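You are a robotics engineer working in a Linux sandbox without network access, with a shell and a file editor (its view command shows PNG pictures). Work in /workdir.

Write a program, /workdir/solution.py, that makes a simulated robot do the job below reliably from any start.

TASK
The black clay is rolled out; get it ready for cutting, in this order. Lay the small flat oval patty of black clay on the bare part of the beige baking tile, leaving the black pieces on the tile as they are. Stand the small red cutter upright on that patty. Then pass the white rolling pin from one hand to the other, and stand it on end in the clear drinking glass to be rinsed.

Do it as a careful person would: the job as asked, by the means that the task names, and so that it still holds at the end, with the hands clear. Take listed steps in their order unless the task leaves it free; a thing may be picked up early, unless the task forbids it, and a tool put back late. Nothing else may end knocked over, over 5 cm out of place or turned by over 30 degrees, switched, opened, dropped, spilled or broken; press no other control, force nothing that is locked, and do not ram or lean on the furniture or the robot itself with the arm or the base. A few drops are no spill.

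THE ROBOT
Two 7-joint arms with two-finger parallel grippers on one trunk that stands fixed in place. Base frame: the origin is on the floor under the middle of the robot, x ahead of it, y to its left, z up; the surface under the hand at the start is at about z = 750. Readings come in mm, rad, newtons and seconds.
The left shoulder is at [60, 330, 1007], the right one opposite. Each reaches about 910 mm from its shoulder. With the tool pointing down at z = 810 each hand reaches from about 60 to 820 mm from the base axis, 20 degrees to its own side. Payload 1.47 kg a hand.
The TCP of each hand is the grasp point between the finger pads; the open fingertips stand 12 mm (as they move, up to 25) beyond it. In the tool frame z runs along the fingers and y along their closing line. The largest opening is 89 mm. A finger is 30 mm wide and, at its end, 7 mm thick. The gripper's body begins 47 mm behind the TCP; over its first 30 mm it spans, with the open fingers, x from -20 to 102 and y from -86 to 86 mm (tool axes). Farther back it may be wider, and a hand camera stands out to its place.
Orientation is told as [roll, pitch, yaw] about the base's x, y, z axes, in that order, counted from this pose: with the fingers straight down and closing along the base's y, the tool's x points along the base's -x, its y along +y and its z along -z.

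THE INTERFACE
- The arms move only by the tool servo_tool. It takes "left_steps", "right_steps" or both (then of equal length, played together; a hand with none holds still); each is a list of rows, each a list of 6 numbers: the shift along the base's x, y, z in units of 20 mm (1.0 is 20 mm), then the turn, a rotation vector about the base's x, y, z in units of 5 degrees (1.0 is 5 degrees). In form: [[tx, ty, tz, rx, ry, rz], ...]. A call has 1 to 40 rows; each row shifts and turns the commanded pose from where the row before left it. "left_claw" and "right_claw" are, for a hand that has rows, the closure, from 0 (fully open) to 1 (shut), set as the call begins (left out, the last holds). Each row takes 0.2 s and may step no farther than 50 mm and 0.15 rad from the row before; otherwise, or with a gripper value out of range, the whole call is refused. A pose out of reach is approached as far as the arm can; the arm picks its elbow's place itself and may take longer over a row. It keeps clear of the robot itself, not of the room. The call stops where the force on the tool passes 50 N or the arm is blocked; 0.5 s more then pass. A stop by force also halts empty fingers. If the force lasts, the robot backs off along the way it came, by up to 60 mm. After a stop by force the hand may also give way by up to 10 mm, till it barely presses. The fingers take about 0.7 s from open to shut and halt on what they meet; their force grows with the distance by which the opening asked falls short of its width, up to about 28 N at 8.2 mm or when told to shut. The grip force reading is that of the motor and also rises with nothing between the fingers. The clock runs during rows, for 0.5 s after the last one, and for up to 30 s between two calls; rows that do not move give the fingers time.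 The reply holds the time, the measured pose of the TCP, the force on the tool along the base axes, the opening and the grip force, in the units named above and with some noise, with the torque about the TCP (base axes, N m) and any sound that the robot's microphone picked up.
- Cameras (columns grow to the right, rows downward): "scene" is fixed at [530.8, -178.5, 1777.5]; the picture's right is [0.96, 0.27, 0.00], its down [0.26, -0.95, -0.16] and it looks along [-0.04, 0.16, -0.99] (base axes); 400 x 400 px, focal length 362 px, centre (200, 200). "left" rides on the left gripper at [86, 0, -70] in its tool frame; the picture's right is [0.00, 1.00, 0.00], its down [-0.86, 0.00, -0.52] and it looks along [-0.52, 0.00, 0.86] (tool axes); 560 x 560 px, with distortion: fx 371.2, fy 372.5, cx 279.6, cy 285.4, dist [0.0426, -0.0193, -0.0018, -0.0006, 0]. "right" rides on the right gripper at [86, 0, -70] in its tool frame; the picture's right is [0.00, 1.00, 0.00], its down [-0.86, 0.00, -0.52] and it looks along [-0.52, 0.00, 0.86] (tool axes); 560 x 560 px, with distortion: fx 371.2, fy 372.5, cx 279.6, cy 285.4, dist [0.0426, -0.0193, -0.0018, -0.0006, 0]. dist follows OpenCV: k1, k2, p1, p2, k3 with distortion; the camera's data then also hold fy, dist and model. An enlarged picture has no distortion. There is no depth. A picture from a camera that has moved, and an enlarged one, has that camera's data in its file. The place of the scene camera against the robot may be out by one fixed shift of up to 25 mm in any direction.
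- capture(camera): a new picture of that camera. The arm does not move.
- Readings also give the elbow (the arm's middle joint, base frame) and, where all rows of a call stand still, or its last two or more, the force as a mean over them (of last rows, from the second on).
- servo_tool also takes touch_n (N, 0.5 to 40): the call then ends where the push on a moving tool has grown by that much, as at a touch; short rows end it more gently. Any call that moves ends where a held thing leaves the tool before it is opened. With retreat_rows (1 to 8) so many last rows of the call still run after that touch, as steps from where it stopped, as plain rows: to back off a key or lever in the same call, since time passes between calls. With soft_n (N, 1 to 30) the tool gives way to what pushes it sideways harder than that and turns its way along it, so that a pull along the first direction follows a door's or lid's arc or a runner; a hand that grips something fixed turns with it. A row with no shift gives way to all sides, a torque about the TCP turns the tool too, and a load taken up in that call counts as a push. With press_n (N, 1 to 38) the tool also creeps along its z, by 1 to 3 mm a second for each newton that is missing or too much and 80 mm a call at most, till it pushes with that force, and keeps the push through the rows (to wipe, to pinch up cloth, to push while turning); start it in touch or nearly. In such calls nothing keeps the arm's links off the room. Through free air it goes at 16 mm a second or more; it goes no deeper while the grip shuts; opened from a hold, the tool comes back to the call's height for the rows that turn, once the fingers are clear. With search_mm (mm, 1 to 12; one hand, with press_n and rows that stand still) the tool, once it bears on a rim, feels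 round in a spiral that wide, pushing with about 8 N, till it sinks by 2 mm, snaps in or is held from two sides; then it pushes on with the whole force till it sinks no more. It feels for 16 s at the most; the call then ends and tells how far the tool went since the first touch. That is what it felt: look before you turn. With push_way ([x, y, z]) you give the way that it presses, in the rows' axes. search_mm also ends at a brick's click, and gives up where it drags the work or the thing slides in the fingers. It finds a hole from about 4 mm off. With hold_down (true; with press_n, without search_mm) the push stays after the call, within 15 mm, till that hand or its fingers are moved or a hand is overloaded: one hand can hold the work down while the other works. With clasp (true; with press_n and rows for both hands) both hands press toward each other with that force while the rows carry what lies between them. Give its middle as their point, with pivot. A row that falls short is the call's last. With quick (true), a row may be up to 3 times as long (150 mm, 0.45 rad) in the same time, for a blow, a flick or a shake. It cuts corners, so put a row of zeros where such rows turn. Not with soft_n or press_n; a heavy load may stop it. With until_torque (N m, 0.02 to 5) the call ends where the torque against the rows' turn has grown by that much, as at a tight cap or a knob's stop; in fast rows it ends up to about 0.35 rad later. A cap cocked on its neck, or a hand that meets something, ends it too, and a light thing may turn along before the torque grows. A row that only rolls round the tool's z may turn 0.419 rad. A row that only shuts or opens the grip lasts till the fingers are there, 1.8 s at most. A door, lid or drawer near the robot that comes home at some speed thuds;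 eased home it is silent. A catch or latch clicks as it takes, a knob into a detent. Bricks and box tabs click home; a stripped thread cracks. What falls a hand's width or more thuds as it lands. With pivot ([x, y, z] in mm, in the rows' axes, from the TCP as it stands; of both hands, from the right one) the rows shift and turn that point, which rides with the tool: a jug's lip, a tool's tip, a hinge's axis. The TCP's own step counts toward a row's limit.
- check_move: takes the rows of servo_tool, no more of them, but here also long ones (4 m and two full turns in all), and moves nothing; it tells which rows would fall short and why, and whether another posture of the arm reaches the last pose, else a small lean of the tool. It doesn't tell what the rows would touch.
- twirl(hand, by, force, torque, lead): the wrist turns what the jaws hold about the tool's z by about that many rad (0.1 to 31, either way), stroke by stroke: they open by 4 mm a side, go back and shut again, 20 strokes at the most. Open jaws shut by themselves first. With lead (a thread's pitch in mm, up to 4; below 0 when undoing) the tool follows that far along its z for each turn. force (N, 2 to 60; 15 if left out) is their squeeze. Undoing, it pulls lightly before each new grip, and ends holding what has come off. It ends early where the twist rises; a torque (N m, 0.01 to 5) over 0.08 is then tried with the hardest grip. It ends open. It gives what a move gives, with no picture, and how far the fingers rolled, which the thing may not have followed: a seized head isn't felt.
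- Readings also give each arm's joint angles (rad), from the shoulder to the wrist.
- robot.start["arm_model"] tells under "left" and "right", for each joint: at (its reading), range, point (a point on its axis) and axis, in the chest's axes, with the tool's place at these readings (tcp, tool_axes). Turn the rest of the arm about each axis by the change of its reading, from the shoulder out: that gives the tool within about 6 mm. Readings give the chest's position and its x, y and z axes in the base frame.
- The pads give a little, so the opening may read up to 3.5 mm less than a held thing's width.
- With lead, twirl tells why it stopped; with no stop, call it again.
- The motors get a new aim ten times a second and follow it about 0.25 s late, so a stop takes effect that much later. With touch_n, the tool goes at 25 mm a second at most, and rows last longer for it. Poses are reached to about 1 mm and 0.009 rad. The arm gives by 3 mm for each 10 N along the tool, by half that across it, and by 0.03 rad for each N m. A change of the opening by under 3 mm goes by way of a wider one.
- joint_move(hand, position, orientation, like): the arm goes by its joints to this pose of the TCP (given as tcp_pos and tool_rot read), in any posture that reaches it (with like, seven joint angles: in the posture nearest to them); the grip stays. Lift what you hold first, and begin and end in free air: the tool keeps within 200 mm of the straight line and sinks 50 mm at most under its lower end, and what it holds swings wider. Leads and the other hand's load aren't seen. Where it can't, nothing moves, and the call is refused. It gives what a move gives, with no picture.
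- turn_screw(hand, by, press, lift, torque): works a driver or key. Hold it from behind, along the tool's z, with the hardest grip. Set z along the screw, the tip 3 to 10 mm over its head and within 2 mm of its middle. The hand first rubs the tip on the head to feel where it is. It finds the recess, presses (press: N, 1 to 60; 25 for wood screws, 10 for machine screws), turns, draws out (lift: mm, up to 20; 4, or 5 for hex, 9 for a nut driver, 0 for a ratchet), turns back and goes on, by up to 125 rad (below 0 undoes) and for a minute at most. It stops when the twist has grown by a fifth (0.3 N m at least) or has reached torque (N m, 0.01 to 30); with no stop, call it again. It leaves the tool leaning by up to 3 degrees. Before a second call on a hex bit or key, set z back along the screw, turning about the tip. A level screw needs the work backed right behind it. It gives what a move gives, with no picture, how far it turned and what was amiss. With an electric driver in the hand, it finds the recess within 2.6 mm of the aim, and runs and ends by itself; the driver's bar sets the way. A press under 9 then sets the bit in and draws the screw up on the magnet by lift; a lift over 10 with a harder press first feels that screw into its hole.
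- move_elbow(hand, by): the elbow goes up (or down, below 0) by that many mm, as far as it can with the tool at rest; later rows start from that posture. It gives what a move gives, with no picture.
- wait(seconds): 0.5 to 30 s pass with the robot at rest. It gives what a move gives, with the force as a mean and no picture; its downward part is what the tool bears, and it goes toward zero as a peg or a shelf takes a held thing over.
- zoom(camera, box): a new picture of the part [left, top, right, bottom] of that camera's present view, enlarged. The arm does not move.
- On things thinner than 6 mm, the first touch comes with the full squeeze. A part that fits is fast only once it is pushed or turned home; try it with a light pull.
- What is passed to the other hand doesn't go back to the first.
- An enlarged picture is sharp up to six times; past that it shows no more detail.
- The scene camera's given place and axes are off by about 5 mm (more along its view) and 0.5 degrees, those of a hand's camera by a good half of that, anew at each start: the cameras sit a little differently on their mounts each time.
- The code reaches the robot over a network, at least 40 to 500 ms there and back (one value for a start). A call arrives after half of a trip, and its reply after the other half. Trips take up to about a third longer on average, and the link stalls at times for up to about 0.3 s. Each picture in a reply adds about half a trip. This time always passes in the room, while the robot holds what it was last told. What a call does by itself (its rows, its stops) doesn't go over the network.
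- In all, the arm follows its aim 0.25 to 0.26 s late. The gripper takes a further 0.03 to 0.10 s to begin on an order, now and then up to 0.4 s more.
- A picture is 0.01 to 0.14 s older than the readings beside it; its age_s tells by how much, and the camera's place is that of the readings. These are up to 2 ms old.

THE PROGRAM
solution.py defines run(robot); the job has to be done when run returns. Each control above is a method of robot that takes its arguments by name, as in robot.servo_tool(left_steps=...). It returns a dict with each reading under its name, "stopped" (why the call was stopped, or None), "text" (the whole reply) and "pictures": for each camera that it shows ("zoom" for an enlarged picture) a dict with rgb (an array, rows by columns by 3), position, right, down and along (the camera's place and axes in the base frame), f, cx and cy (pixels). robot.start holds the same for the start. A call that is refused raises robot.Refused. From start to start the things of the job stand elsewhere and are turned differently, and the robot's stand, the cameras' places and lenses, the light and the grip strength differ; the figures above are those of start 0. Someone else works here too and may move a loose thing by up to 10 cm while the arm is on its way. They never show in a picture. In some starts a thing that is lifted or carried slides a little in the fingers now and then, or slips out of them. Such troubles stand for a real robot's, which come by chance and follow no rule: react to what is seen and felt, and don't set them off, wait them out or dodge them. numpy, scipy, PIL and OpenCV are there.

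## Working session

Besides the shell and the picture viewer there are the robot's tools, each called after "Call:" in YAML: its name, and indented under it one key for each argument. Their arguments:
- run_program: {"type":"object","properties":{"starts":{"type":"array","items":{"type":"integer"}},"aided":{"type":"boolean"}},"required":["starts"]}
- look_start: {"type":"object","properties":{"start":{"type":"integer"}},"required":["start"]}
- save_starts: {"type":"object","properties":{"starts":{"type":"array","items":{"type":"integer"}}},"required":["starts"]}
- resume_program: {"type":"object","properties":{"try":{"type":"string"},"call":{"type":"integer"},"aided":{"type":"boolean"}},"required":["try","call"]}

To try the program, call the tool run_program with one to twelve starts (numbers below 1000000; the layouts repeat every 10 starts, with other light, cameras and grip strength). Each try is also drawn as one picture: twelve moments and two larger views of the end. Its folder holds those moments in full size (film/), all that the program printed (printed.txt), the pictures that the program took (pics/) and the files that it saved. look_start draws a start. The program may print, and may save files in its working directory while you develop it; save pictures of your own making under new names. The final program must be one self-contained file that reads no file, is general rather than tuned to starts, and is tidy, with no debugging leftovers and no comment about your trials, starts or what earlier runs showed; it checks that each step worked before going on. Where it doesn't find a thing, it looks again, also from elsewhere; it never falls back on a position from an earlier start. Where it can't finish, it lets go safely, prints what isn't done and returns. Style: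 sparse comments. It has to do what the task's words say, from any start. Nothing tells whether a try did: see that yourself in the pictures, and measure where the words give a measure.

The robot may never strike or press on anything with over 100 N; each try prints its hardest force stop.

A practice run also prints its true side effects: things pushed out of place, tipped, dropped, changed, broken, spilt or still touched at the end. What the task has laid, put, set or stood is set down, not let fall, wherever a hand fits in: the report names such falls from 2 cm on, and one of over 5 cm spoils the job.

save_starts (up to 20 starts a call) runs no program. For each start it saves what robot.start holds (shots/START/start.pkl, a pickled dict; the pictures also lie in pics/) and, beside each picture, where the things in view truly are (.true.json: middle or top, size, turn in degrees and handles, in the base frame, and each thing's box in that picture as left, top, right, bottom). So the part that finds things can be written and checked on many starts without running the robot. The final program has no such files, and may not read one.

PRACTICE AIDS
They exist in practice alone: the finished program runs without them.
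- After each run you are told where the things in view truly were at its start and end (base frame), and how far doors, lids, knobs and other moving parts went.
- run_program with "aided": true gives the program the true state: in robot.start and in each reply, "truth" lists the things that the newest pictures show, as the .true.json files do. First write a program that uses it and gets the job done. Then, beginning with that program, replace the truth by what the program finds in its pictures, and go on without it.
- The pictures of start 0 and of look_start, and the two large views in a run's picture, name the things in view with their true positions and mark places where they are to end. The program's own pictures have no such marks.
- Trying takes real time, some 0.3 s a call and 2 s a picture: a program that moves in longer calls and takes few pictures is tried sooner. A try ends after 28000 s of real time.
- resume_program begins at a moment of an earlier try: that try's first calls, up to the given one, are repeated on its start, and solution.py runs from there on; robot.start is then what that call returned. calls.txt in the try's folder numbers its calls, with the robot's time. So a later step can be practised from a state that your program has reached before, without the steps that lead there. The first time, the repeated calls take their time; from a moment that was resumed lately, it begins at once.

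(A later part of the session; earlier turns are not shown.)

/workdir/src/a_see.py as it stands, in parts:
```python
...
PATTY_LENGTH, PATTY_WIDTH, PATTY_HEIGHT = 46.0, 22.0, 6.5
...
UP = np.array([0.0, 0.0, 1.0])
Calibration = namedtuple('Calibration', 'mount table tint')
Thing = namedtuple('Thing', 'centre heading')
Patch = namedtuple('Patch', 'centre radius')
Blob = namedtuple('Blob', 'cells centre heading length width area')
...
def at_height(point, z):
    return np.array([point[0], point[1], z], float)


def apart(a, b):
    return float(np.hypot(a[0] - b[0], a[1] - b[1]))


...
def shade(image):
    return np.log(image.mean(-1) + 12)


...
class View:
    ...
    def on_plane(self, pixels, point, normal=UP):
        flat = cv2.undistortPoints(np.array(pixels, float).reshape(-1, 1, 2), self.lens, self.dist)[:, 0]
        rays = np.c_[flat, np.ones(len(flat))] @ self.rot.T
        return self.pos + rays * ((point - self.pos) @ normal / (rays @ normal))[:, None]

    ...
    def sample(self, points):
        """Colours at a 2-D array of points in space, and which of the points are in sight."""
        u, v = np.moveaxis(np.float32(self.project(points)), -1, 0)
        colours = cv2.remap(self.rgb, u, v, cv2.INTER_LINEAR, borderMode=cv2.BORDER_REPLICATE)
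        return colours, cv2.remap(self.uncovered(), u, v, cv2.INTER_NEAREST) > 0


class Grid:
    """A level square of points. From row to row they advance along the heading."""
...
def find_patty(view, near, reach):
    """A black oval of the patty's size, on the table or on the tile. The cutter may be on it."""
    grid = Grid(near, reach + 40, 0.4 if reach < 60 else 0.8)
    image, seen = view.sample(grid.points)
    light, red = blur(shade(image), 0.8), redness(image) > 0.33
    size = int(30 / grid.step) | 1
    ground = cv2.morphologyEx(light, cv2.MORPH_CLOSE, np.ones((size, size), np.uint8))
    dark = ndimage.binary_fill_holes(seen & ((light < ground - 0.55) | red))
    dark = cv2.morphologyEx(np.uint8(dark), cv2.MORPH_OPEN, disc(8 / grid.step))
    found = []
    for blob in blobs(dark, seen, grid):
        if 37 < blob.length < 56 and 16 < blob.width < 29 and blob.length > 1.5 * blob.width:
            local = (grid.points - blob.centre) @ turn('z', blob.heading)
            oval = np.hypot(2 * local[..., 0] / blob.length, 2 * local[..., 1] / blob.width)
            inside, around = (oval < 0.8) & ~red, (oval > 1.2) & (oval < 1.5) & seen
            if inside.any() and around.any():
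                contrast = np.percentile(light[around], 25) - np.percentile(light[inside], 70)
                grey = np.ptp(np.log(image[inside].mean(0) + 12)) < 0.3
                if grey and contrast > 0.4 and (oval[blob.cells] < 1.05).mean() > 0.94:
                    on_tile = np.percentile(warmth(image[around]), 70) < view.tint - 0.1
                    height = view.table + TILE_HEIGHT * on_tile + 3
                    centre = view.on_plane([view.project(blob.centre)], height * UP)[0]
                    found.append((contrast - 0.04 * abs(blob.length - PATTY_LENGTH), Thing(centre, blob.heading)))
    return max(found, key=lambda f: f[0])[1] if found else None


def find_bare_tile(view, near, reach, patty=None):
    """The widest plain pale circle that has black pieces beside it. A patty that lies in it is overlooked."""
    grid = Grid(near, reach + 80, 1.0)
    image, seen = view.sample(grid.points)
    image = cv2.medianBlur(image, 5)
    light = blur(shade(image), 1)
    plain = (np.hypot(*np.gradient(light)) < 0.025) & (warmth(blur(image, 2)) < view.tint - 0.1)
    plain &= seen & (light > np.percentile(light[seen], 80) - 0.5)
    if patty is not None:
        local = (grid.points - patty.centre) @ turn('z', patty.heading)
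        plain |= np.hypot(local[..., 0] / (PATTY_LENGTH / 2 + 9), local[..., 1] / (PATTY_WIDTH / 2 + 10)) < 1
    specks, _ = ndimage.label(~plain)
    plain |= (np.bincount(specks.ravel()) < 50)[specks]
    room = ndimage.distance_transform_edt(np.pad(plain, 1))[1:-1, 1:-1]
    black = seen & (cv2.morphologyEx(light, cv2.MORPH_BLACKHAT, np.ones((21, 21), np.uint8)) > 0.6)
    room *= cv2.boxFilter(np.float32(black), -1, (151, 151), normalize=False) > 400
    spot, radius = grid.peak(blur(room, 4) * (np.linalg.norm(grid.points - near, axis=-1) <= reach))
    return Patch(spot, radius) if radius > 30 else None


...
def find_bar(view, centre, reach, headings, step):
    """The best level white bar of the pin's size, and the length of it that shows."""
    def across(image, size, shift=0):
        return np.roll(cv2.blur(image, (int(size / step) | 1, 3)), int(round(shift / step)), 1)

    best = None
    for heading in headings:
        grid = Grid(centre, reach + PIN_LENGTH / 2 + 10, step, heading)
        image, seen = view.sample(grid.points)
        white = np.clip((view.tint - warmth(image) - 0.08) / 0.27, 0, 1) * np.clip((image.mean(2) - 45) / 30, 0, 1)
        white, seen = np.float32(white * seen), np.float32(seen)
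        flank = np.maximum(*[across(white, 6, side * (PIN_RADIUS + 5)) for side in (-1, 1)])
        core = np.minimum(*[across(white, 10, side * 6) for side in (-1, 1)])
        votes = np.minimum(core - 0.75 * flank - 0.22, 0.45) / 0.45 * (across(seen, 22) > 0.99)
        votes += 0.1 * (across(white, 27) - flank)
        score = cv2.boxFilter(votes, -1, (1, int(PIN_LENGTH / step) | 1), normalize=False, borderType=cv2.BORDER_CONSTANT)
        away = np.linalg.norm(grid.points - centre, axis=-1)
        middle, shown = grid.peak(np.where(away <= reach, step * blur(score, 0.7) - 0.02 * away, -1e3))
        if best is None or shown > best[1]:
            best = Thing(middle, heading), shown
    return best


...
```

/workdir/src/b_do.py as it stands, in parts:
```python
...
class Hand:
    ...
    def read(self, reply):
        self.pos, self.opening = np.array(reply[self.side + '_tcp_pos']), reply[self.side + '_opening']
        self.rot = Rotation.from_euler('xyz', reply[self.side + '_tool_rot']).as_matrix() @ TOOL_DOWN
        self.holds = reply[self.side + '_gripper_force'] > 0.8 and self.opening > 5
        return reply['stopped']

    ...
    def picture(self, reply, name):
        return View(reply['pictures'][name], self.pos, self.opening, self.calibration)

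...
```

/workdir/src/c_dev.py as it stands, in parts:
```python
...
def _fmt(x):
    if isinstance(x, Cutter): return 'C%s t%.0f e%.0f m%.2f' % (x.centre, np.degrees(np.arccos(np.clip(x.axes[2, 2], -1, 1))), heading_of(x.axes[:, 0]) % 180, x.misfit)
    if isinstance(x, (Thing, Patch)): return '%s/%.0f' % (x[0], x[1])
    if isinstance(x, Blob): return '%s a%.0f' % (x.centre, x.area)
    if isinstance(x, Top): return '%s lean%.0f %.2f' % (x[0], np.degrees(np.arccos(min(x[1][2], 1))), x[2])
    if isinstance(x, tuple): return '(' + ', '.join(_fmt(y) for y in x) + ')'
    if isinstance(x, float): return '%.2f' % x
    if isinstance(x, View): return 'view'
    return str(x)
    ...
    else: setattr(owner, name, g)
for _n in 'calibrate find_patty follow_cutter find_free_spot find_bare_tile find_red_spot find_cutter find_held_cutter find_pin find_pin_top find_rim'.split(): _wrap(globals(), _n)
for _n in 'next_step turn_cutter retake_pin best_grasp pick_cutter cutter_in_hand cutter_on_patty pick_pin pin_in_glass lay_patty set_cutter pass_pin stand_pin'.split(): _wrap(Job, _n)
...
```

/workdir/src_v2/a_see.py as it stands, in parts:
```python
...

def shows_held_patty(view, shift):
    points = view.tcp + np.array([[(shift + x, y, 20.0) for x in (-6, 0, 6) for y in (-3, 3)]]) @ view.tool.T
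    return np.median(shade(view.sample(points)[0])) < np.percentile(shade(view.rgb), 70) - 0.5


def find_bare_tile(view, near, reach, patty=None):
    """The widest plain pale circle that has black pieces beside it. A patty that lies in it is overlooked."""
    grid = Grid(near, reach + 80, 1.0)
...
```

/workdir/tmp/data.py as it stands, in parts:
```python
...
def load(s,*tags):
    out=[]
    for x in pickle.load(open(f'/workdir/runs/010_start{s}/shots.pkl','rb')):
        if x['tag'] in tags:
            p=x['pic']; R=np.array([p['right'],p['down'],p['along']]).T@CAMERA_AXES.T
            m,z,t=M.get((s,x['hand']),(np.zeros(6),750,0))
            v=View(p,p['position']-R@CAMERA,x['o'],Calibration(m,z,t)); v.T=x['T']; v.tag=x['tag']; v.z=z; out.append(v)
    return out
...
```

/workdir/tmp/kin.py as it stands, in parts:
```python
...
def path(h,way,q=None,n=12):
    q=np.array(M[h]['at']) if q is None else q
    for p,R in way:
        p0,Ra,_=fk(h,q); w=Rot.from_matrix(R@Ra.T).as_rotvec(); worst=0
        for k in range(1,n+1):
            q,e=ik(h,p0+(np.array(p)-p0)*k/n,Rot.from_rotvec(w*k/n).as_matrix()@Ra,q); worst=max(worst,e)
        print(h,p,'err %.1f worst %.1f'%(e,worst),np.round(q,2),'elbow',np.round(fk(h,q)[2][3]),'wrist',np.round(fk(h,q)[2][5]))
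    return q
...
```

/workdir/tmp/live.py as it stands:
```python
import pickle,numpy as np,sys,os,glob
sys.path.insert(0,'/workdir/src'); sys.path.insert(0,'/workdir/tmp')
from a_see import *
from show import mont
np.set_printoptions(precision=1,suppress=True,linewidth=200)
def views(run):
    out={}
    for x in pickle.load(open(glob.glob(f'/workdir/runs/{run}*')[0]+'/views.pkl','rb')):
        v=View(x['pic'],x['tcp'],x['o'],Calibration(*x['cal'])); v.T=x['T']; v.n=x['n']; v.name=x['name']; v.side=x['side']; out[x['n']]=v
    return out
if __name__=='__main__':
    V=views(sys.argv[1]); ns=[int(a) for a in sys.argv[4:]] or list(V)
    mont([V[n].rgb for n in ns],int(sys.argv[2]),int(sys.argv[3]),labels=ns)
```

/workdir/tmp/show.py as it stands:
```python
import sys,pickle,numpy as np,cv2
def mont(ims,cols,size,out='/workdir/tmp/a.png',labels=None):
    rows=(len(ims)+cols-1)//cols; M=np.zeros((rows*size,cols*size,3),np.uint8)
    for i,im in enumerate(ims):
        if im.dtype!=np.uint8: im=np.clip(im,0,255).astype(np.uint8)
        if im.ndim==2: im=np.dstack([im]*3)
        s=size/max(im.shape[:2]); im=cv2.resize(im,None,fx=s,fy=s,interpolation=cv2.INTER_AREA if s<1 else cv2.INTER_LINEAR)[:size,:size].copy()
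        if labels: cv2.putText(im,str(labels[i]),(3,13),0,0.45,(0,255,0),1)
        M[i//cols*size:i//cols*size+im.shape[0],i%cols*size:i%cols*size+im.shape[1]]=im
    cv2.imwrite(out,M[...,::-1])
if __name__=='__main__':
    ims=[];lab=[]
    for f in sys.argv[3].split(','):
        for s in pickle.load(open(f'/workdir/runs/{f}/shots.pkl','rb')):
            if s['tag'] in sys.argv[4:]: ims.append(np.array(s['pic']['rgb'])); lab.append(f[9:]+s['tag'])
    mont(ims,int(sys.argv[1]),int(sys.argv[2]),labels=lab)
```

View /workdir/tmp/a.png

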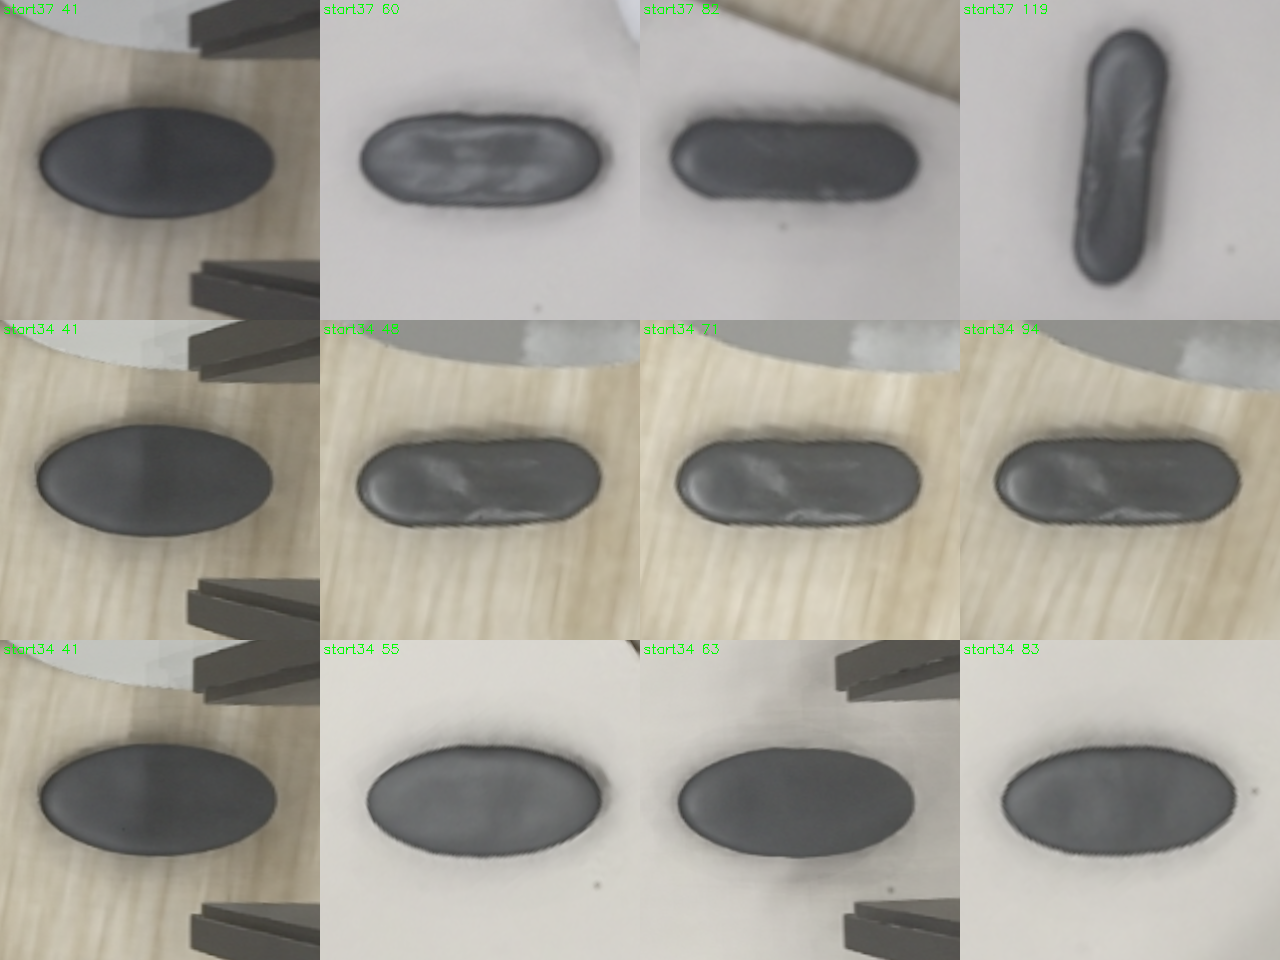

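```bash
cd /workdir && cat > src/t1.py <<'E'

def run(robot):
    h = Hand(robot, 'right')
    c = at_height(h.pos, 754.0); yaw = h.angles[0]
    def width():
        v = h.picture(robot.capture(camera='right'), 'right')
        g = Grid(c, 20, 0.1, yaw); im, _ = v.sample(g.points)
        prof = shade(im)[g.middle - 30:g.middle + 30].mean(0)
        lo = np.median(prof[g.middle - 30:g.middle + 30]); m = prof < lo + 0.3
        lab, _ = ndimage.label(m)
        return (lab == lab[g.middle]).sum() * 0.1
    def order(o):
        r = robot.servo_tool(right_steps=[[0] * 6] * 3, right_claw=1 - o / 89); h.read(r)
        return '%.1f->%.1f/%.1f%s' % (o, h.opening, r['right_gripper_force'], '(L)' if r['stopped'] else '')
    order(35); print('w0', width())
    for seq in SEQS:
        out = [order(o) for o in seq]; order(35)
        w = width()
        print(*out, 'w %.1f' % w)
        if w < 15: break
SEQS = [(31, 25)] * 3 + [(31, 24)] * 3 + [(31, 23)] * 4 + [(31, 22.3)] * 5 + [(31, 21.5)] * 5 + [(31, 20.5)] * 5 + [(31, 19.8)] * 6
E
cat src/a_see.py src/b_do.py src/t1.py > solution.py; ls runs/021_start37; head -3 runs/021_start37/calls.txt
```

```text
calls.txt
film
film.png
log.txt
pics
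printed.txt
solution.py
views.pkl
1 3.7 s joint_move
2 7.6 s joint_move
3 8.9 s joint_move
```

Call:
resume_program:
  try: "021_start37"
  call: 44

```text
start 37: the program ran to its end; ended at 202 s after 126 calls; force stops 0; side effects: none; picture: runs/022_start37/film.png
truly, at the start (base frame, mm): black clay patty middle [496.0, -257.0, 753.0]; baking tile top [537.0, -145.0, 756.0], turned -90.0 degrees; red dot cutter middle [624.0, -243.0, 756.0], turned -90.0 degrees; rolling pin middle [580.0, -320.0, 764.0], turned -90.0 degrees; rinse glass middle [808.0, 326.0, 796.0], turned -10.0 degrees; daisy charm middle [456.0, -25.0, 758.0], turned -90.0 degrees; daisy charm middle [441.0, -37.0, 758.0], turned -90.0 degrees; daisy charm middle [474.0, -26.0, 758.0], turned -90.0 degrees; daisy charm middle [457.0, -44.0, 758.0], turned -90.0 degrees; daisy charm middle [491.0, -23.0, 758.0], turned -90.0 degrees; daisy charm middle [442.0, -55.0, 758.0], turned -90.0 degrees; daisy charm middle [475.0, -44.0, 758.0], turned -90.0 degrees; daisy charm middle [458.0, -61.0, 758.0], turned -90.0 degrees; daisy charm middle [492.0, -40.0, 758.0], turned -90.0 degrees; two-flower charm middle [509.0, -29.0, 758.0], turned -160.0 degrees; daisy charm middle [475.0, -61.0, 758.0], turned -90.0 degrees
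truly, at the end (base frame, mm): black clay patty middle [496.0, -257.0, 753.0]; baking tile top [537.0, -145.0, 756.0], turned -90.0 degrees; red dot cutter middle [624.0, -243.0, 756.0], turned -90.0 degrees; rolling pin middle [580.0, -320.0, 764.0], turned -90.0 degrees; rinse glass middle [808.0, 326.0, 796.0], turned -10.0 degrees; oval steel scraper middle [495.0, -301.0, 752.0], turned 8.0 degrees; daisy charm middle [471.0, -129.0, 758.0], turned -90.0 degrees; yellow dot cutter middle [631.0, -266.0, 756.0], turned -105.0 degrees; two-flower charm middle [482.0, -114.0, 758.0], turned -150.0 degrees; baking tile middle [514.0, -111.0, 753.0], turned -90.0 degrees; daisy charm middle [464.0, -112.0, 758.0], turned -90.0 degrees; two-flower charm middle [490.0, -98.0, 758.0], turned -60.0 degrees; daisy charm middle [472.0, -95.0, 758.0], turned -90.0 degrees; daisy charm middle [455.0, -94.0, 758.0], turned -90.0 degrees; two-flower charm middle [501.0, -81.0, 758.0], turned -100.0 degrees; daisy charm middle [484.0, -80.0, 758.0], turned -90.0 degrees
truly, parts that move: clay scale tare button slides from 0 (shut) to 2 (open) mm: -0 at the start, -0 to -0 on the way, -0 at the end
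w0 22.700000000000003
31.0->31.4/0.0 25.0->25.0/0.1 w 22.8
31.0->31.2/0.0 25.0->25.2/0.1 w 22.7
31.0->31.3/0.0 25.0->25.3/0.1 w 22.6
31.0->31.2/0.0 24.0->24.3/0.0 w 22.5
31.0->31.4/0.1 24.0->24.4/0.0 w 22.5
31.0->31.0/0.1 24.0->24.2/0.1 w 22.5
31.0->31.1/0.0 23.0->23.3/0.2 w 22.5
31.0->31.2/0.0 23.0->23.0/0.1 w 22.7
31.0->31.2/0.1 23.0->23.3/0.0 w 22.6
31.0->31.0/0.0 23.0->22.9/0.0 w 22.5
31.0->30.8/0.1 22.3->22.4/0.1 w 22.8
31.0->30.4/0.0 22.3->22.9/0.7 w 22.8
31.0->30.1/0.0 22.3->22.9/0.3 w 22.7
31.0->30.8/0.0 22.3->22.6/0.0 w 26.6
31.0->30.9/0.0 22.3->23.1/0.0 w 22.7
31.0->30.7/0.1 21.5->22.2/0.7 w 22.8
31.0->31.3/0.1 21.5->21.5/1.5 w 26.9
31.0->30.2/0.0 21.5->22.0/0.9 w 26.9
31.0->30.8/0.1 21.5->20.4/2.9 w 26.4
31.0->31.3/0.1 21.5->21.8/0.7 w 26.6
31.0->30.5/0.0 20.5->21.1/1.7 w 26.5
31.0->31.2/0.1 20.5->21.0/2.3 w 26.5
31.0->30.9/0.0 20.5->20.9/1.2 w 26.6
31.0->31.1/0.1 20.5->20.7/1.6 w 26.5
31.0->30.5/0.1 20.5->21.0/0.9 w 26.4
31.0->31.2/0.0 19.8->20.3/2.7 w 26.4
31.0->31.1/0.0 19.8->20.4/1.9 w 26.3
31.0->31.2/0.0 19.8->20.5/2.7 w 26.2
31.0->31.0/0.0 19.8->20.2/2.6 w 26.3
31.0->31.1/0.0 19.8->20.5/2.4 w 26.2
31.0->31.0/0.1 19.8->20.4/2.7 w 26.2
```

```bash
cd /workdir && for d in runs/015_start* runs/016_start* runs/021*; do echo -n "$d "; grep -m1 calibrate $d/log.txt | tr '\n' ' '; awk '/best_grasp/{c++} c==1' $d/log.txt | grep -E "servo r" | awk '{print}' | grep -m1 -E " o(1[5-9]|2[0-4])\." | cut -c1-60; done
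cat > src/t1b.py <<'E'
SEQS = [(31, 22.3, 21.5, 20.7)] * 12
E
cat src/a_see.py src/b_do.py src/t1.py src/t1b.py > solution.py
```

```text
runs/015_start20   * calibrate ([ 0.1  1.2  2.6  0.   0.  -0. ], 750.10, 0.32) 47 servo r [ 396.5 -257.1  776.7] o18.4 e-319 
runs/015_start21   * calibrate ([ 1.4 -3.7  2.5  0.   0.  -0. ], 750.37, 0.18) runs/015_start22   * calibrate ([ 1.7  1.6  0.6 -0.   0.  -0. ], 749.76, 0.16) runs/016_start23   * calibrate ([ 0.8 -0.5 -4.5 -0.   0.  -0. ], 750.22, 0.21) 44 servo r [ 445.6 -207.9  776. ] o20.8 e-315  patty[ 446 -2
runs/016_start24   * calibrate ([-0.8 -1.5 -4.4 -0.   0.   0. ], 750.26, 0.19) 47 servo r [ 395.1 -207.2  777.1] o20.4 e-315 
runs/016_start25   * calibrate ([-4.9 -0.2  4.   0.  -0.   0. ], 749.68, 0.18) 47 servo r [ 494.6 -206.8  776.1] o20.6 e-318 
runs/016_start26   * calibrate ([ 3.2 -1.3 -2.8 -0.   0.   0. ], 749.96, 0.20) 45 servo r [ 395.7 -206.4  775.9] o20.4 e-315  patty[ 396 -2
runs/016_start27   * calibrate ([-1.1 -2.9 -3.2 -0.  -0.   0. ], 749.49, 0.37) 46 servo r [ 496.4 -256.9  775.4] o20.3 e-319 
runs/016_start28   * calibrate ([-1.4  1.   4.   0.  -0.   0. ], 750.12, 0.13) 45 servo r [ 445.7 -257.3  776.4] o20.8 e-324  patty[ 446 -2
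runs/016_start29   * calibrate ([-1.   1.  -0.6  0.  -0.   0. ], 750.89, 0.22) 46 servo r [ 495.4 -256.9  776.6] o21.1 e-320 
runs/016_start30   * calibrate ([ 0.4 -0.6 -3.7  0.   0.   0. ], 749.60, 0.25) 44 servo r [ 395.7 -257.5  776. ] o20.8 e-318 
runs/016_start31   * calibrate ([-2.4  1.5  2.7  0.   0.   0. ], 750.07, 0.19) 44 servo r [ 496.6 -256.8  777.1] o20.9 e-322  patty[ 495 -2
runs/016_start32   * calibrate ([-1.9 -0.4  1.3  0.   0.   0. ], 750.37, 0.33) 45 servo r [ 395.2 -258.7  777.2] o20.8 e-317  patty[ 396 -2
runs/016_start33   * calibrate ([-1.7  0.1 -4.  -0.  -0.  -0. ], 750.06, 0.25) 45 servo r [ 446.8 -207.9  776.3] o20.8 e-315  patty[ 446 -2
runs/016_start34   * calibrate ([-0.5 -2.3  1.1 -0.  -0.  -0. ], 749.69, 0.24) 44 servo r [ 396.2 -207.   775.4] o24.4 e-316 stopped in row
runs/021_start34   * calibrate ([-0.6 -1.6  0.9  0.  -0.  -0. ], 750.25, 0.24) 44 servo r [ 395.5 -208.   775.5] o23.2 f0.1 e-315  patty[ 3
runs/021_start37   * calibrate ([-3.2 -1.2 -3.6  0.  -0.  -0. ], 750.74, 0.18) 45 servo r [ 495.7 -256.7  776.7] o22.8 f0.1 e-320 
```

Call:
resume_program:
  try: "021_start37"
  call: 44

```text
start 37: the program ran to its end; ended at 150 s after 74 calls; force stops 0; side effects: none; picture: runs/023_start37/film.png
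truly, at the start (base frame, mm): black clay patty middle [496.0, -257.0, 753.0]; baking tile top [537.0, -145.0, 756.0], turned -90.0 degrees; red dot cutter middle [624.0, -243.0, 756.0], turned -90.0 degrees; rolling pin middle [580.0, -320.0, 764.0], turned -90.0 degrees; rinse glass middle [808.0, 326.0, 796.0], turned -10.0 degrees; daisy charm middle [456.0, -25.0, 758.0], turned -90.0 degrees; daisy charm middle [441.0, -37.0, 758.0], turned -90.0 degrees; daisy charm middle [474.0, -26.0, 758.0], turned -90.0 degrees; daisy charm middle [457.0, -44.0, 758.0], turned -90.0 degrees; daisy charm middle [491.0, -23.0, 758.0], turned -90.0 degrees; daisy charm middle [442.0, -55.0, 758.0], turned -90.0 degrees; daisy charm middle [475.0, -44.0, 758.0], turned -90.0 degrees; daisy charm middle [458.0, -61.0, 758.0], turned -90.0 degrees; daisy charm middle [492.0, -40.0, 758.0], turned -90.0 degrees; two-flower charm middle [509.0, -29.0, 758.0], turned -160.0 degrees; daisy charm middle [475.0, -61.0, 758.0], turned -90.0 degrees
truly, at the end (base frame, mm): black clay patty middle [496.0, -257.0, 753.0]; baking tile top [537.0, -145.0, 756.0], turned -90.0 degrees; rolling pin middle [580.0, -320.0, 764.0], turned -90.0 degrees; rinse glass middle [808.0, 326.0, 796.0], turned -10.0 degrees; oval steel scraper middle [495.0, -301.0, 752.0], turned 8.0 degrees; baking tile middle [514.0, -111.0, 753.0], turned -90.0 degrees; wrapped purple clay block middle [692.0, -211.0, 760.0], turned -86.0 degrees; daisy charm middle [442.0, -55.0, 758.0], turned -90.0 degrees; ochre clay lump middle [621.0, -89.0, 758.0]; daisy charm middle [475.0, -44.0, 758.0], turned -90.0 degrees; daisy charm middle [457.0, -44.0, 758.0], turned -90.0 degrees; daisy charm middle [492.0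, -40.0, 758.0], turned -90.0 degrees; daisy charm middle [441.0, -37.0, 758.0], turned -90.0 degrees; two-flower charm middle [509.0, -29.0, 758.0], turned -160.0 degrees; oblong lilac clay lump middle [680.0, -122.0, 756.0]; crumpled violet clay lump middle [664.0, -98.0, 758.0]
w0 26.900000000000002
31.0->31.4/0.0 22.3->22.2/0.6 21.5->19.7/2.8 20.7->21.2/0.5 w 28.3
31.0->31.0/0.1 22.3->22.1/0.0 21.5->22.1/0.0 20.7->21.1/0.6 w 28.2
31.0->31.1/0.1 22.3->22.4/0.0 21.5->22.4/0.2 20.7->20.7/0.5 w 28.3
31.0->30.6/0.1 22.3->22.1/0.0 21.5->22.1/0.1 20.7->21.3/0.4 w 28.2
31.0->31.0/0.0 22.3->22.4/0.1 21.5->22.4/0.1 20.7->20.8/1.1 w 28.2
31.0->30.8/0.1 22.3->22.7/0.0 21.5->21.5/0.0 20.7->21.8/0.0(L) w 24.6
31.0->30.9/0.1 22.3->22.1/0.1 21.5->22.1/0.1 20.7->21.1/0.1 w 18.7
31.0->30.8/0.0 22.3->22.1/0.0 21.5->22.1/0.1 20.7->20.5/0.1 w 18.7
31.0->31.1/0.1 22.3->22.5/0.0 21.5->22.5/0.1 20.7->21.0/0.1 w 18.7
31.0->30.9/0.1 22.3->22.9/0.1 21.5->21.6/0.0 20.7->20.4/0.2 w 18.5
31.0->31.2/0.1 22.3->22.5/0.0 21.5->22.5/0.1 20.7->20.3/0.0 w 18.6
31.0->31.2/0.0 22.3->22.5/0.0 21.5->22.5/0.0 20.7->20.6/0.0 w 24.5
```

```bash
cd /workdir && python3 - <<'E'
from PIL import Image
a=Image.open('start0/pics/000_scene.png').convert('RGB').resize((800,800),Image.LANCZOS)
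b=Image.open('start0/pics/000_right.png').convert('RGB').resize((800,800),Image.LANCZOS)
c=Image.new('RGB',(1600,800)); c.paste(a,(0,0)); c.paste(b,(800,0)); c.save('tmp/a.png')
import pickle,glob
s=pickle.load(open(sorted(glob.glob('shots/*/start.pkl'))[0],'rb'))
import numpy as np
print(np.round(np.degrees(s['arm_model']['right']['range'])))
E
```

```text
[[-175.  175.]
 [-116.  118.]
 [-175.  175.]
 [  -3.  181.]
 [-175.  175.]
 [ -95.  178.]
 [-175.  175.]]
```

View /workdir/tmp/a.png

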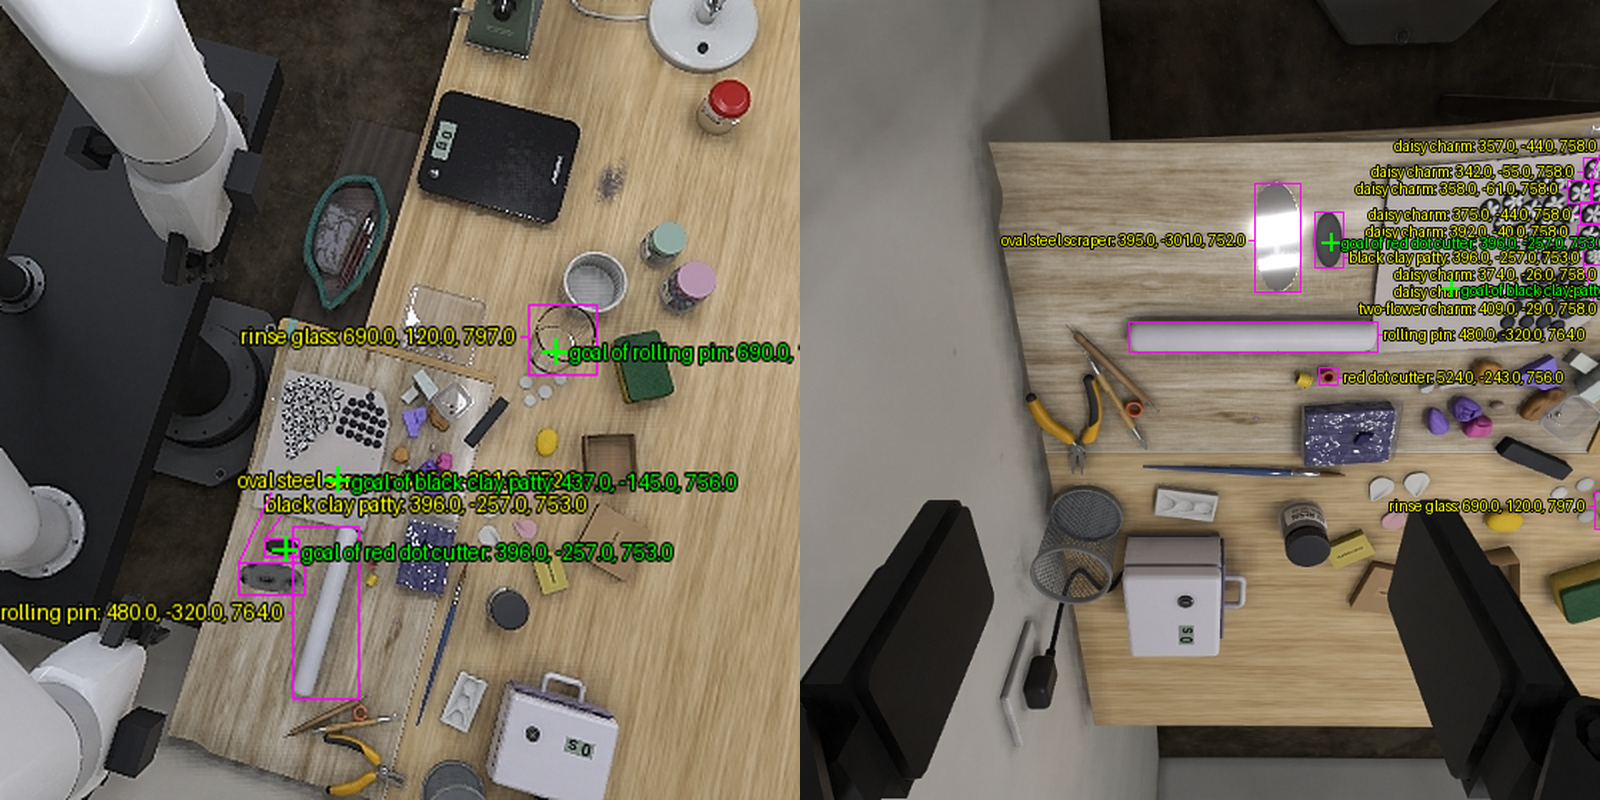

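```bash
cd /workdir && python3 - <<'E'
import re
p='src/a_see.py'; s=open(p).read()
s=s.replace("""Thing = namedtuple('Thing', 'centre heading')
""","""Patty = namedtuple('Patty', 'centre heading width')
Pin = namedtuple('Pin', 'centre heading')
""")
s=s.replace("best = Thing(middle, heading), shown","best = Pin(middle, heading), shown")
s=s.replace('''"""A black oval of the patty's size, on the table or on the tile. The cutter may be on it."""''','''"""A black oval of about the patty's size, on the table or on the tile. The cutter may be on it."""''')
s=s.replace("if 37 < blob.length < 56 and 16 < blob.width < 29 and","if 37 < blob.length < 58 and 12 < blob.width < 29 and")
s=s.replace("""found.append((contrast - 0.04 * abs(blob.length - PATTY_LENGTH), Thing(centre, blob.heading)))""",
"""width = np.ptp(np.percentile(local[blob.cells][:, 1], (1, 99))) / 0.94
                    found.append((contrast - 0.04 * abs(blob.length - PATTY_LENGTH), Patty(centre, blob.heading, width)))""")
s=s.replace('''def find_bare_tile(view''','''def shows_held_patty(view, shift):
    """Whether black clay is between the fingertips, at that shift along the tool's x."""
    points = view.tcp + np.array([[(shift + x, y, 20.0) for x in (-6, 0, 6) for y in (-3, 3)]]) @ view.tool.T
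    return np.median(shade(view.sample(points)[0])) < np.percentile(shade(view.rgb), 70) - 0.5


def find_bare_tile(view''')
open(p,'w').write(s)
p='src/c_dev.py'; s=open(p).read()
s=s.replace("if isinstance(x, (Thing, Patch)): return","if isinstance(x, Patty): return '%s/%.0f w%.1f' % x\n    if isinstance(x, (Pin, Patch)): return")
s=s.replace("'calibrate find_patty","'calibrate shows_held_patty find_patty")
open(p,'w').write(s)
E
cd tmp && cat > pw2.py <<'E'
from live import *
import glob,os
from multiprocessing import Pool
def f(r):
    V=views(r); out=[]; bad=0; tot=0; miss=0
    for n,v in V.items():
        if v.name!='right': continue
        t=v.T.get('black clay patty')
        if not t: continue
        c=np.array(t['centre'],float)
        if c[2]>765: continue
        if v.tcp[2]<815 and apart(v.tcp,c)<12 and v.opening>26:
            p=find_patty(v,at_height(c,v.table+3),25); out.append('%d:%s'%(n,'%.1f'%p.width if p else None))
        elif v.tcp[2]>850:
            mid=v.on_plane([v.lens[:2,2]],v.table*UP)[0]
            p=find_patty(v,mid+3*UP,320); tot+=1
            if p is None: miss+=1
            elif apart(p.centre,c)>5: bad+=1; out.append('BAD%d %s'%(n,p))
    return r,out,tot,miss,bad
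if __name__=='__main__':
    R=[os.path.basename(d) for p in ('015','016','021') for d in sorted(glob.glob(f'/workdir/runs/{p}_*'))]
    for x in Pool(4).map(f,R): print(*x)
E
nproc; time python3 pw2.py
```

```text
2
015_start20 ['44:24.7'] 15 0 0
015_start21 ['44:None', '59:23.6'] 17 0 0
015_start22 ['41:24.6', '44:None', '59:None', '71:24.6', '74:24.8'] 19 0 0
016_start23 ['41:23.5'] 15 1 0
016_start24 ['41:23.5'] 15 3 0
016_start25 ['41:23.3'] 15 1 0
016_start26 ['BAD14 Patty(centre=array([429.4, -17. , 759. ]), heading=87.73599643625725, width=np.float64(12.818289326459029))', '41:23.6'] 15 2 1
016_start27 ['41:23.8', 'BAD119 Patty(centre=array([529.8, -65.6, 758.5]), heading=87.70644531350526, width=np.float64(12.769354302824059))'] 15 0 1
016_start28 ['41:23.8'] 15 0 0
016_start29 ['41:23.8'] 15 0 0
016_start30 ['41:23.7'] 15 1 0
016_start31 ['41:23.7'] 15 0 0
016_start32 ['41:23.8'] 15 1 0
016_start33 ['41:23.8'] 15 1 0
016_start34 ['41:23.8', '56:20.3', '79:20.0', '102:19.4'] 21 3 0
021_start34 ['41:23.7', '63:23.7'] 28 2 0
021_start37 ['41:23.4', '68:20.1', '90:18.7'] 38 9 0
real	0m26.278s
user	0m43.723s
sys	0m5.089s
```

```bash
cd /workdir && python3 - <<'E'
p='src/a_see.py'; s=open(p).read()
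s=s.replace("""Patty = namedtuple('Patty', 'centre heading width')
Pin = namedtuple('Pin', 'centre heading')
""","""Thing = namedtuple('Thing', 'centre heading')
""")
s=s.replace("best = Pin(middle, heading), shown","best = Thing(middle, heading), shown")
s=s.replace("12 < blob.width < 29","14 < blob.width < 29")
s=s.replace("""width = np.ptp(np.percentile(local[blob.cells][:, 1], (1, 99))) / 0.94
                    found.append((contrast - 0.04 * abs(blob.length - PATTY_LENGTH), Patty(centre, blob.heading, width)))""",
"""misfit = abs(blob.length - PATTY_LENGTH) + abs(blob.width - PATTY_WIDTH)
                    found.append((contrast - 0.04 * misfit, Thing(centre, blob.heading)))""")
open(p,'w').write(s)
p='src/c_dev.py'; s=open(p).read()
s=s.replace("if isinstance(x, Patty): return '%s/%.0f w%.1f' % x\n    if isinstance(x, (Pin, Patch)): return","if isinstance(x, (Thing, Patch)): return")
open(p,'w').write(s)
E
cd tmp && sed -i "s/'%.1f'%p.width if p else None/bool(p)/" pw2.py && python3 pw2.py
sed -n '/^99 /,$p' ../runs/021_start34/log.txt | cut -c1-190 | head -75
```

```text
015_start20 ['44:True'] 15 0 0
015_start21 ['44:False', '59:True'] 17 0 0
015_start22 ['41:True', '44:False', '59:False', '71:True', '74:True'] 19 0 0
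016_start23 ['41:True'] 15 1 0
016_start24 ['41:True'] 15 3 0
016_start25 ['41:True'] 15 1 0
016_start26 ['41:True'] 15 3 0
016_start27 ['41:True'] 15 1 0
016_start28 ['41:True'] 15 0 0
016_start29 ['41:True'] 15 0 0
016_start30 ['41:True'] 15 1 0
016_start31 ['41:True'] 15 0 0
016_start32 ['41:True'] 15 1 0
016_start33 ['41:True'] 15 1 0
016_start34 ['41:True', '56:True', '79:True', '102:True'] 21 3 0
021_start34 ['41:True', '63:True'] 28 2 0
021_start37 ['41:True', '68:True', '90:True'] 38 9 0
99 servo r [ 523.9 -189.5  779.5] o24.4 f0.0 e-309 
100 servo r [ 523.9 -189.6  777.9] o24.4 f0.0 e-307 
101 servo r [ 523.9 -189.6  777.9] o16.3 f0.1 e-307 
102 servo r [ 523.9 -189.6  777.9] o12.4 f12.4 e-307  cutter[ 524 -193  757] t0
103 servo r [ 524.1 -188.3  810.7] o12.4 f12.4 e-311  cutter[ 524 -192  789] t0
  * pick_cutter C[ 3.7  0.  21. ] t179 e20 m0.00
104 servo r [ 479.3 -178.2  811.2] o12.4 f12.3 e-314  cutter[ 482 -181  790] t0
105 servo r [ 479.8 -179.2  785.1] o12.4 f11.9 e-246  cutter[ 492 -194  774] t50
106 servo r [ 479.3 -179.5  784.9] o20.1 f0.0 e-246  cutter[ 486 -184  757] t70
107 servo r [ 479.3 -179.4  784.9] o20.1 f0.1 e-246 
  # injected drop
108 servo r [ 478.  -179.6  836.1] o20.1 f0.0 e-267 
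109 joint r [ 426.8 -100.5  935.6] o20.1 f0.0 e-302 
111 capture right
  * find_patty [ 438.7 -100.8  759.2]/55
  * find_bare_tile [439.8 -99.6 756.2]/53
  * next_step 2
112 joint r [ 508.3 -192.4  929.5] o20.1 f0.0 e-316 
114 capture right
  * find_red_spot [ 486.9 -184.4  759.2] a187
115 joint r [ 490.9 -180.9  848.2] o20.1 f0.0 e-316 
117 zoom right
118 joint r [ 490.5 -188.1  848.2] o20.1 f0.1 e-309 
120 zoom right
  * find_cutter C[ 486.  -184.1  757.4] t68 e14 m0.18
  * find_free_spot [ 520.  -178.1  750.2]
121 joint r [ 478.  -170.9  840.3] o20.1 f0.1 e-311 
122 servo r [ 478.5 -170.7  840.8] o23.9 f0.0 e-311 
123 servo r [ 478.6 -170.3  796.9] o23.9 f0.1 e-312 
125 zoom right
  * follow_cutter C[ 486.3 -184.5  756.9] t68 e15 m0.28
126 servo r [ 478.8 -170.6  792.6] o23.9 f0.1 e-306 
127 servo r [ 478.5 -170.3  783.2] o23.9 f0.1 e-307 stopped in row 7 (right hand): the force on the tool changed by as much as was asked; the 
  ! pick_cutter Mishap('something is in the way of the fingers')
  ! turn_cutter Mishap('something is in the way of the fingers')
128 servo r [ 478.3 -171.3  835.2] o23.9 f0.1 e-311 
129 joint r [ 427.1 -100.7  935.9] o23.9 f0.0 e-301 
131 capture right
  * find_patty [ 438.8 -100.9  759.2]/55
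  * find_bare_tile [439.8 -99.6 756.2]/53
  * next_step 2
132 joint r [ 471.9 -184.4  928.3] o23.9 f0.1 e-309 
134 capture right
  * find_red_spot [ 486.3 -184.1  759.2] a184
135 joint r [ 489.7 -180.9  848.4] o23.9 f0.1 e-315 
137 zoom right
138 joint r [ 490.1 -186.9  848.1] o23.9 f0.0 e-311 
140 zoom right
  * find_cutter C[ 486.3 -184.2  758. ] t68 e10 m0.17
  * find_free_spot [ 520.3 -178.2  750.2]
141 joint r [ 478.6 -170.8  840.3] o23.9 f0.1 e-307 
142 servo r [ 478.7 -170.8  840.4] o23.9 f0.0 e-307 
143 servo r [ 478.6 -171.4  796. ] o23.9 f0.1 e-305 
145 zoom right
  * follow_cutter C[ 486.1 -184.   756.9] t68 e14 m0.28
146 servo r [ 478.1 -170.6  792.5] o23.9 f0.1 e-307 
147 servo r [ 478.5 -169.6  783.1] o23.9 f0.1 e-305 stopped in row 7 (right hand): the force on the tool changed by as much as was asked; the 
  ! pick_cutter Mishap('something is in the way of the fingers')
  ! turn_cutter Mishap('something is in the way of the fingers')
148 servo r [ 478.7 -169.5  835.3] o23.9 f0.1 e-310 
149 joint r [ 426.5 -100.4  936.3] o23.9 f0.1 e-302 
151 capture right
  * find_patty [ 438.5 -100.8  759.2]/55
  * find_bare_tile [439.8 -99.6 756.2]/53
  * next_step 2
152 joint r [ 471.3 -183.5  929.3] o23.9 f0.1 e-309 
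154 capture right
  * find_red_spot [ 486.  -184.   759.2] a184
155 joint r [ 489.3 -179.5  848.3] o23.9 f0.1 e-317 
157 zoom right
158 joint r [ 489.7 -187.3  847.7] o23.9 f0.0 e-312 
160 zoom right
  * find_cutter C[ 486.5 -184.2  758.1] t68 e14 m0.19
  * find_free_spot [ 520.5 -178.2  750.2]
161 joint r [ 478.9 -170.8  840.3] o23.9 f0.0 e-311 
```

```bash
cd /workdir/tmp && python3 live.py 021_start34 4 400 114 117 120 125
```

```text
(no output)
```

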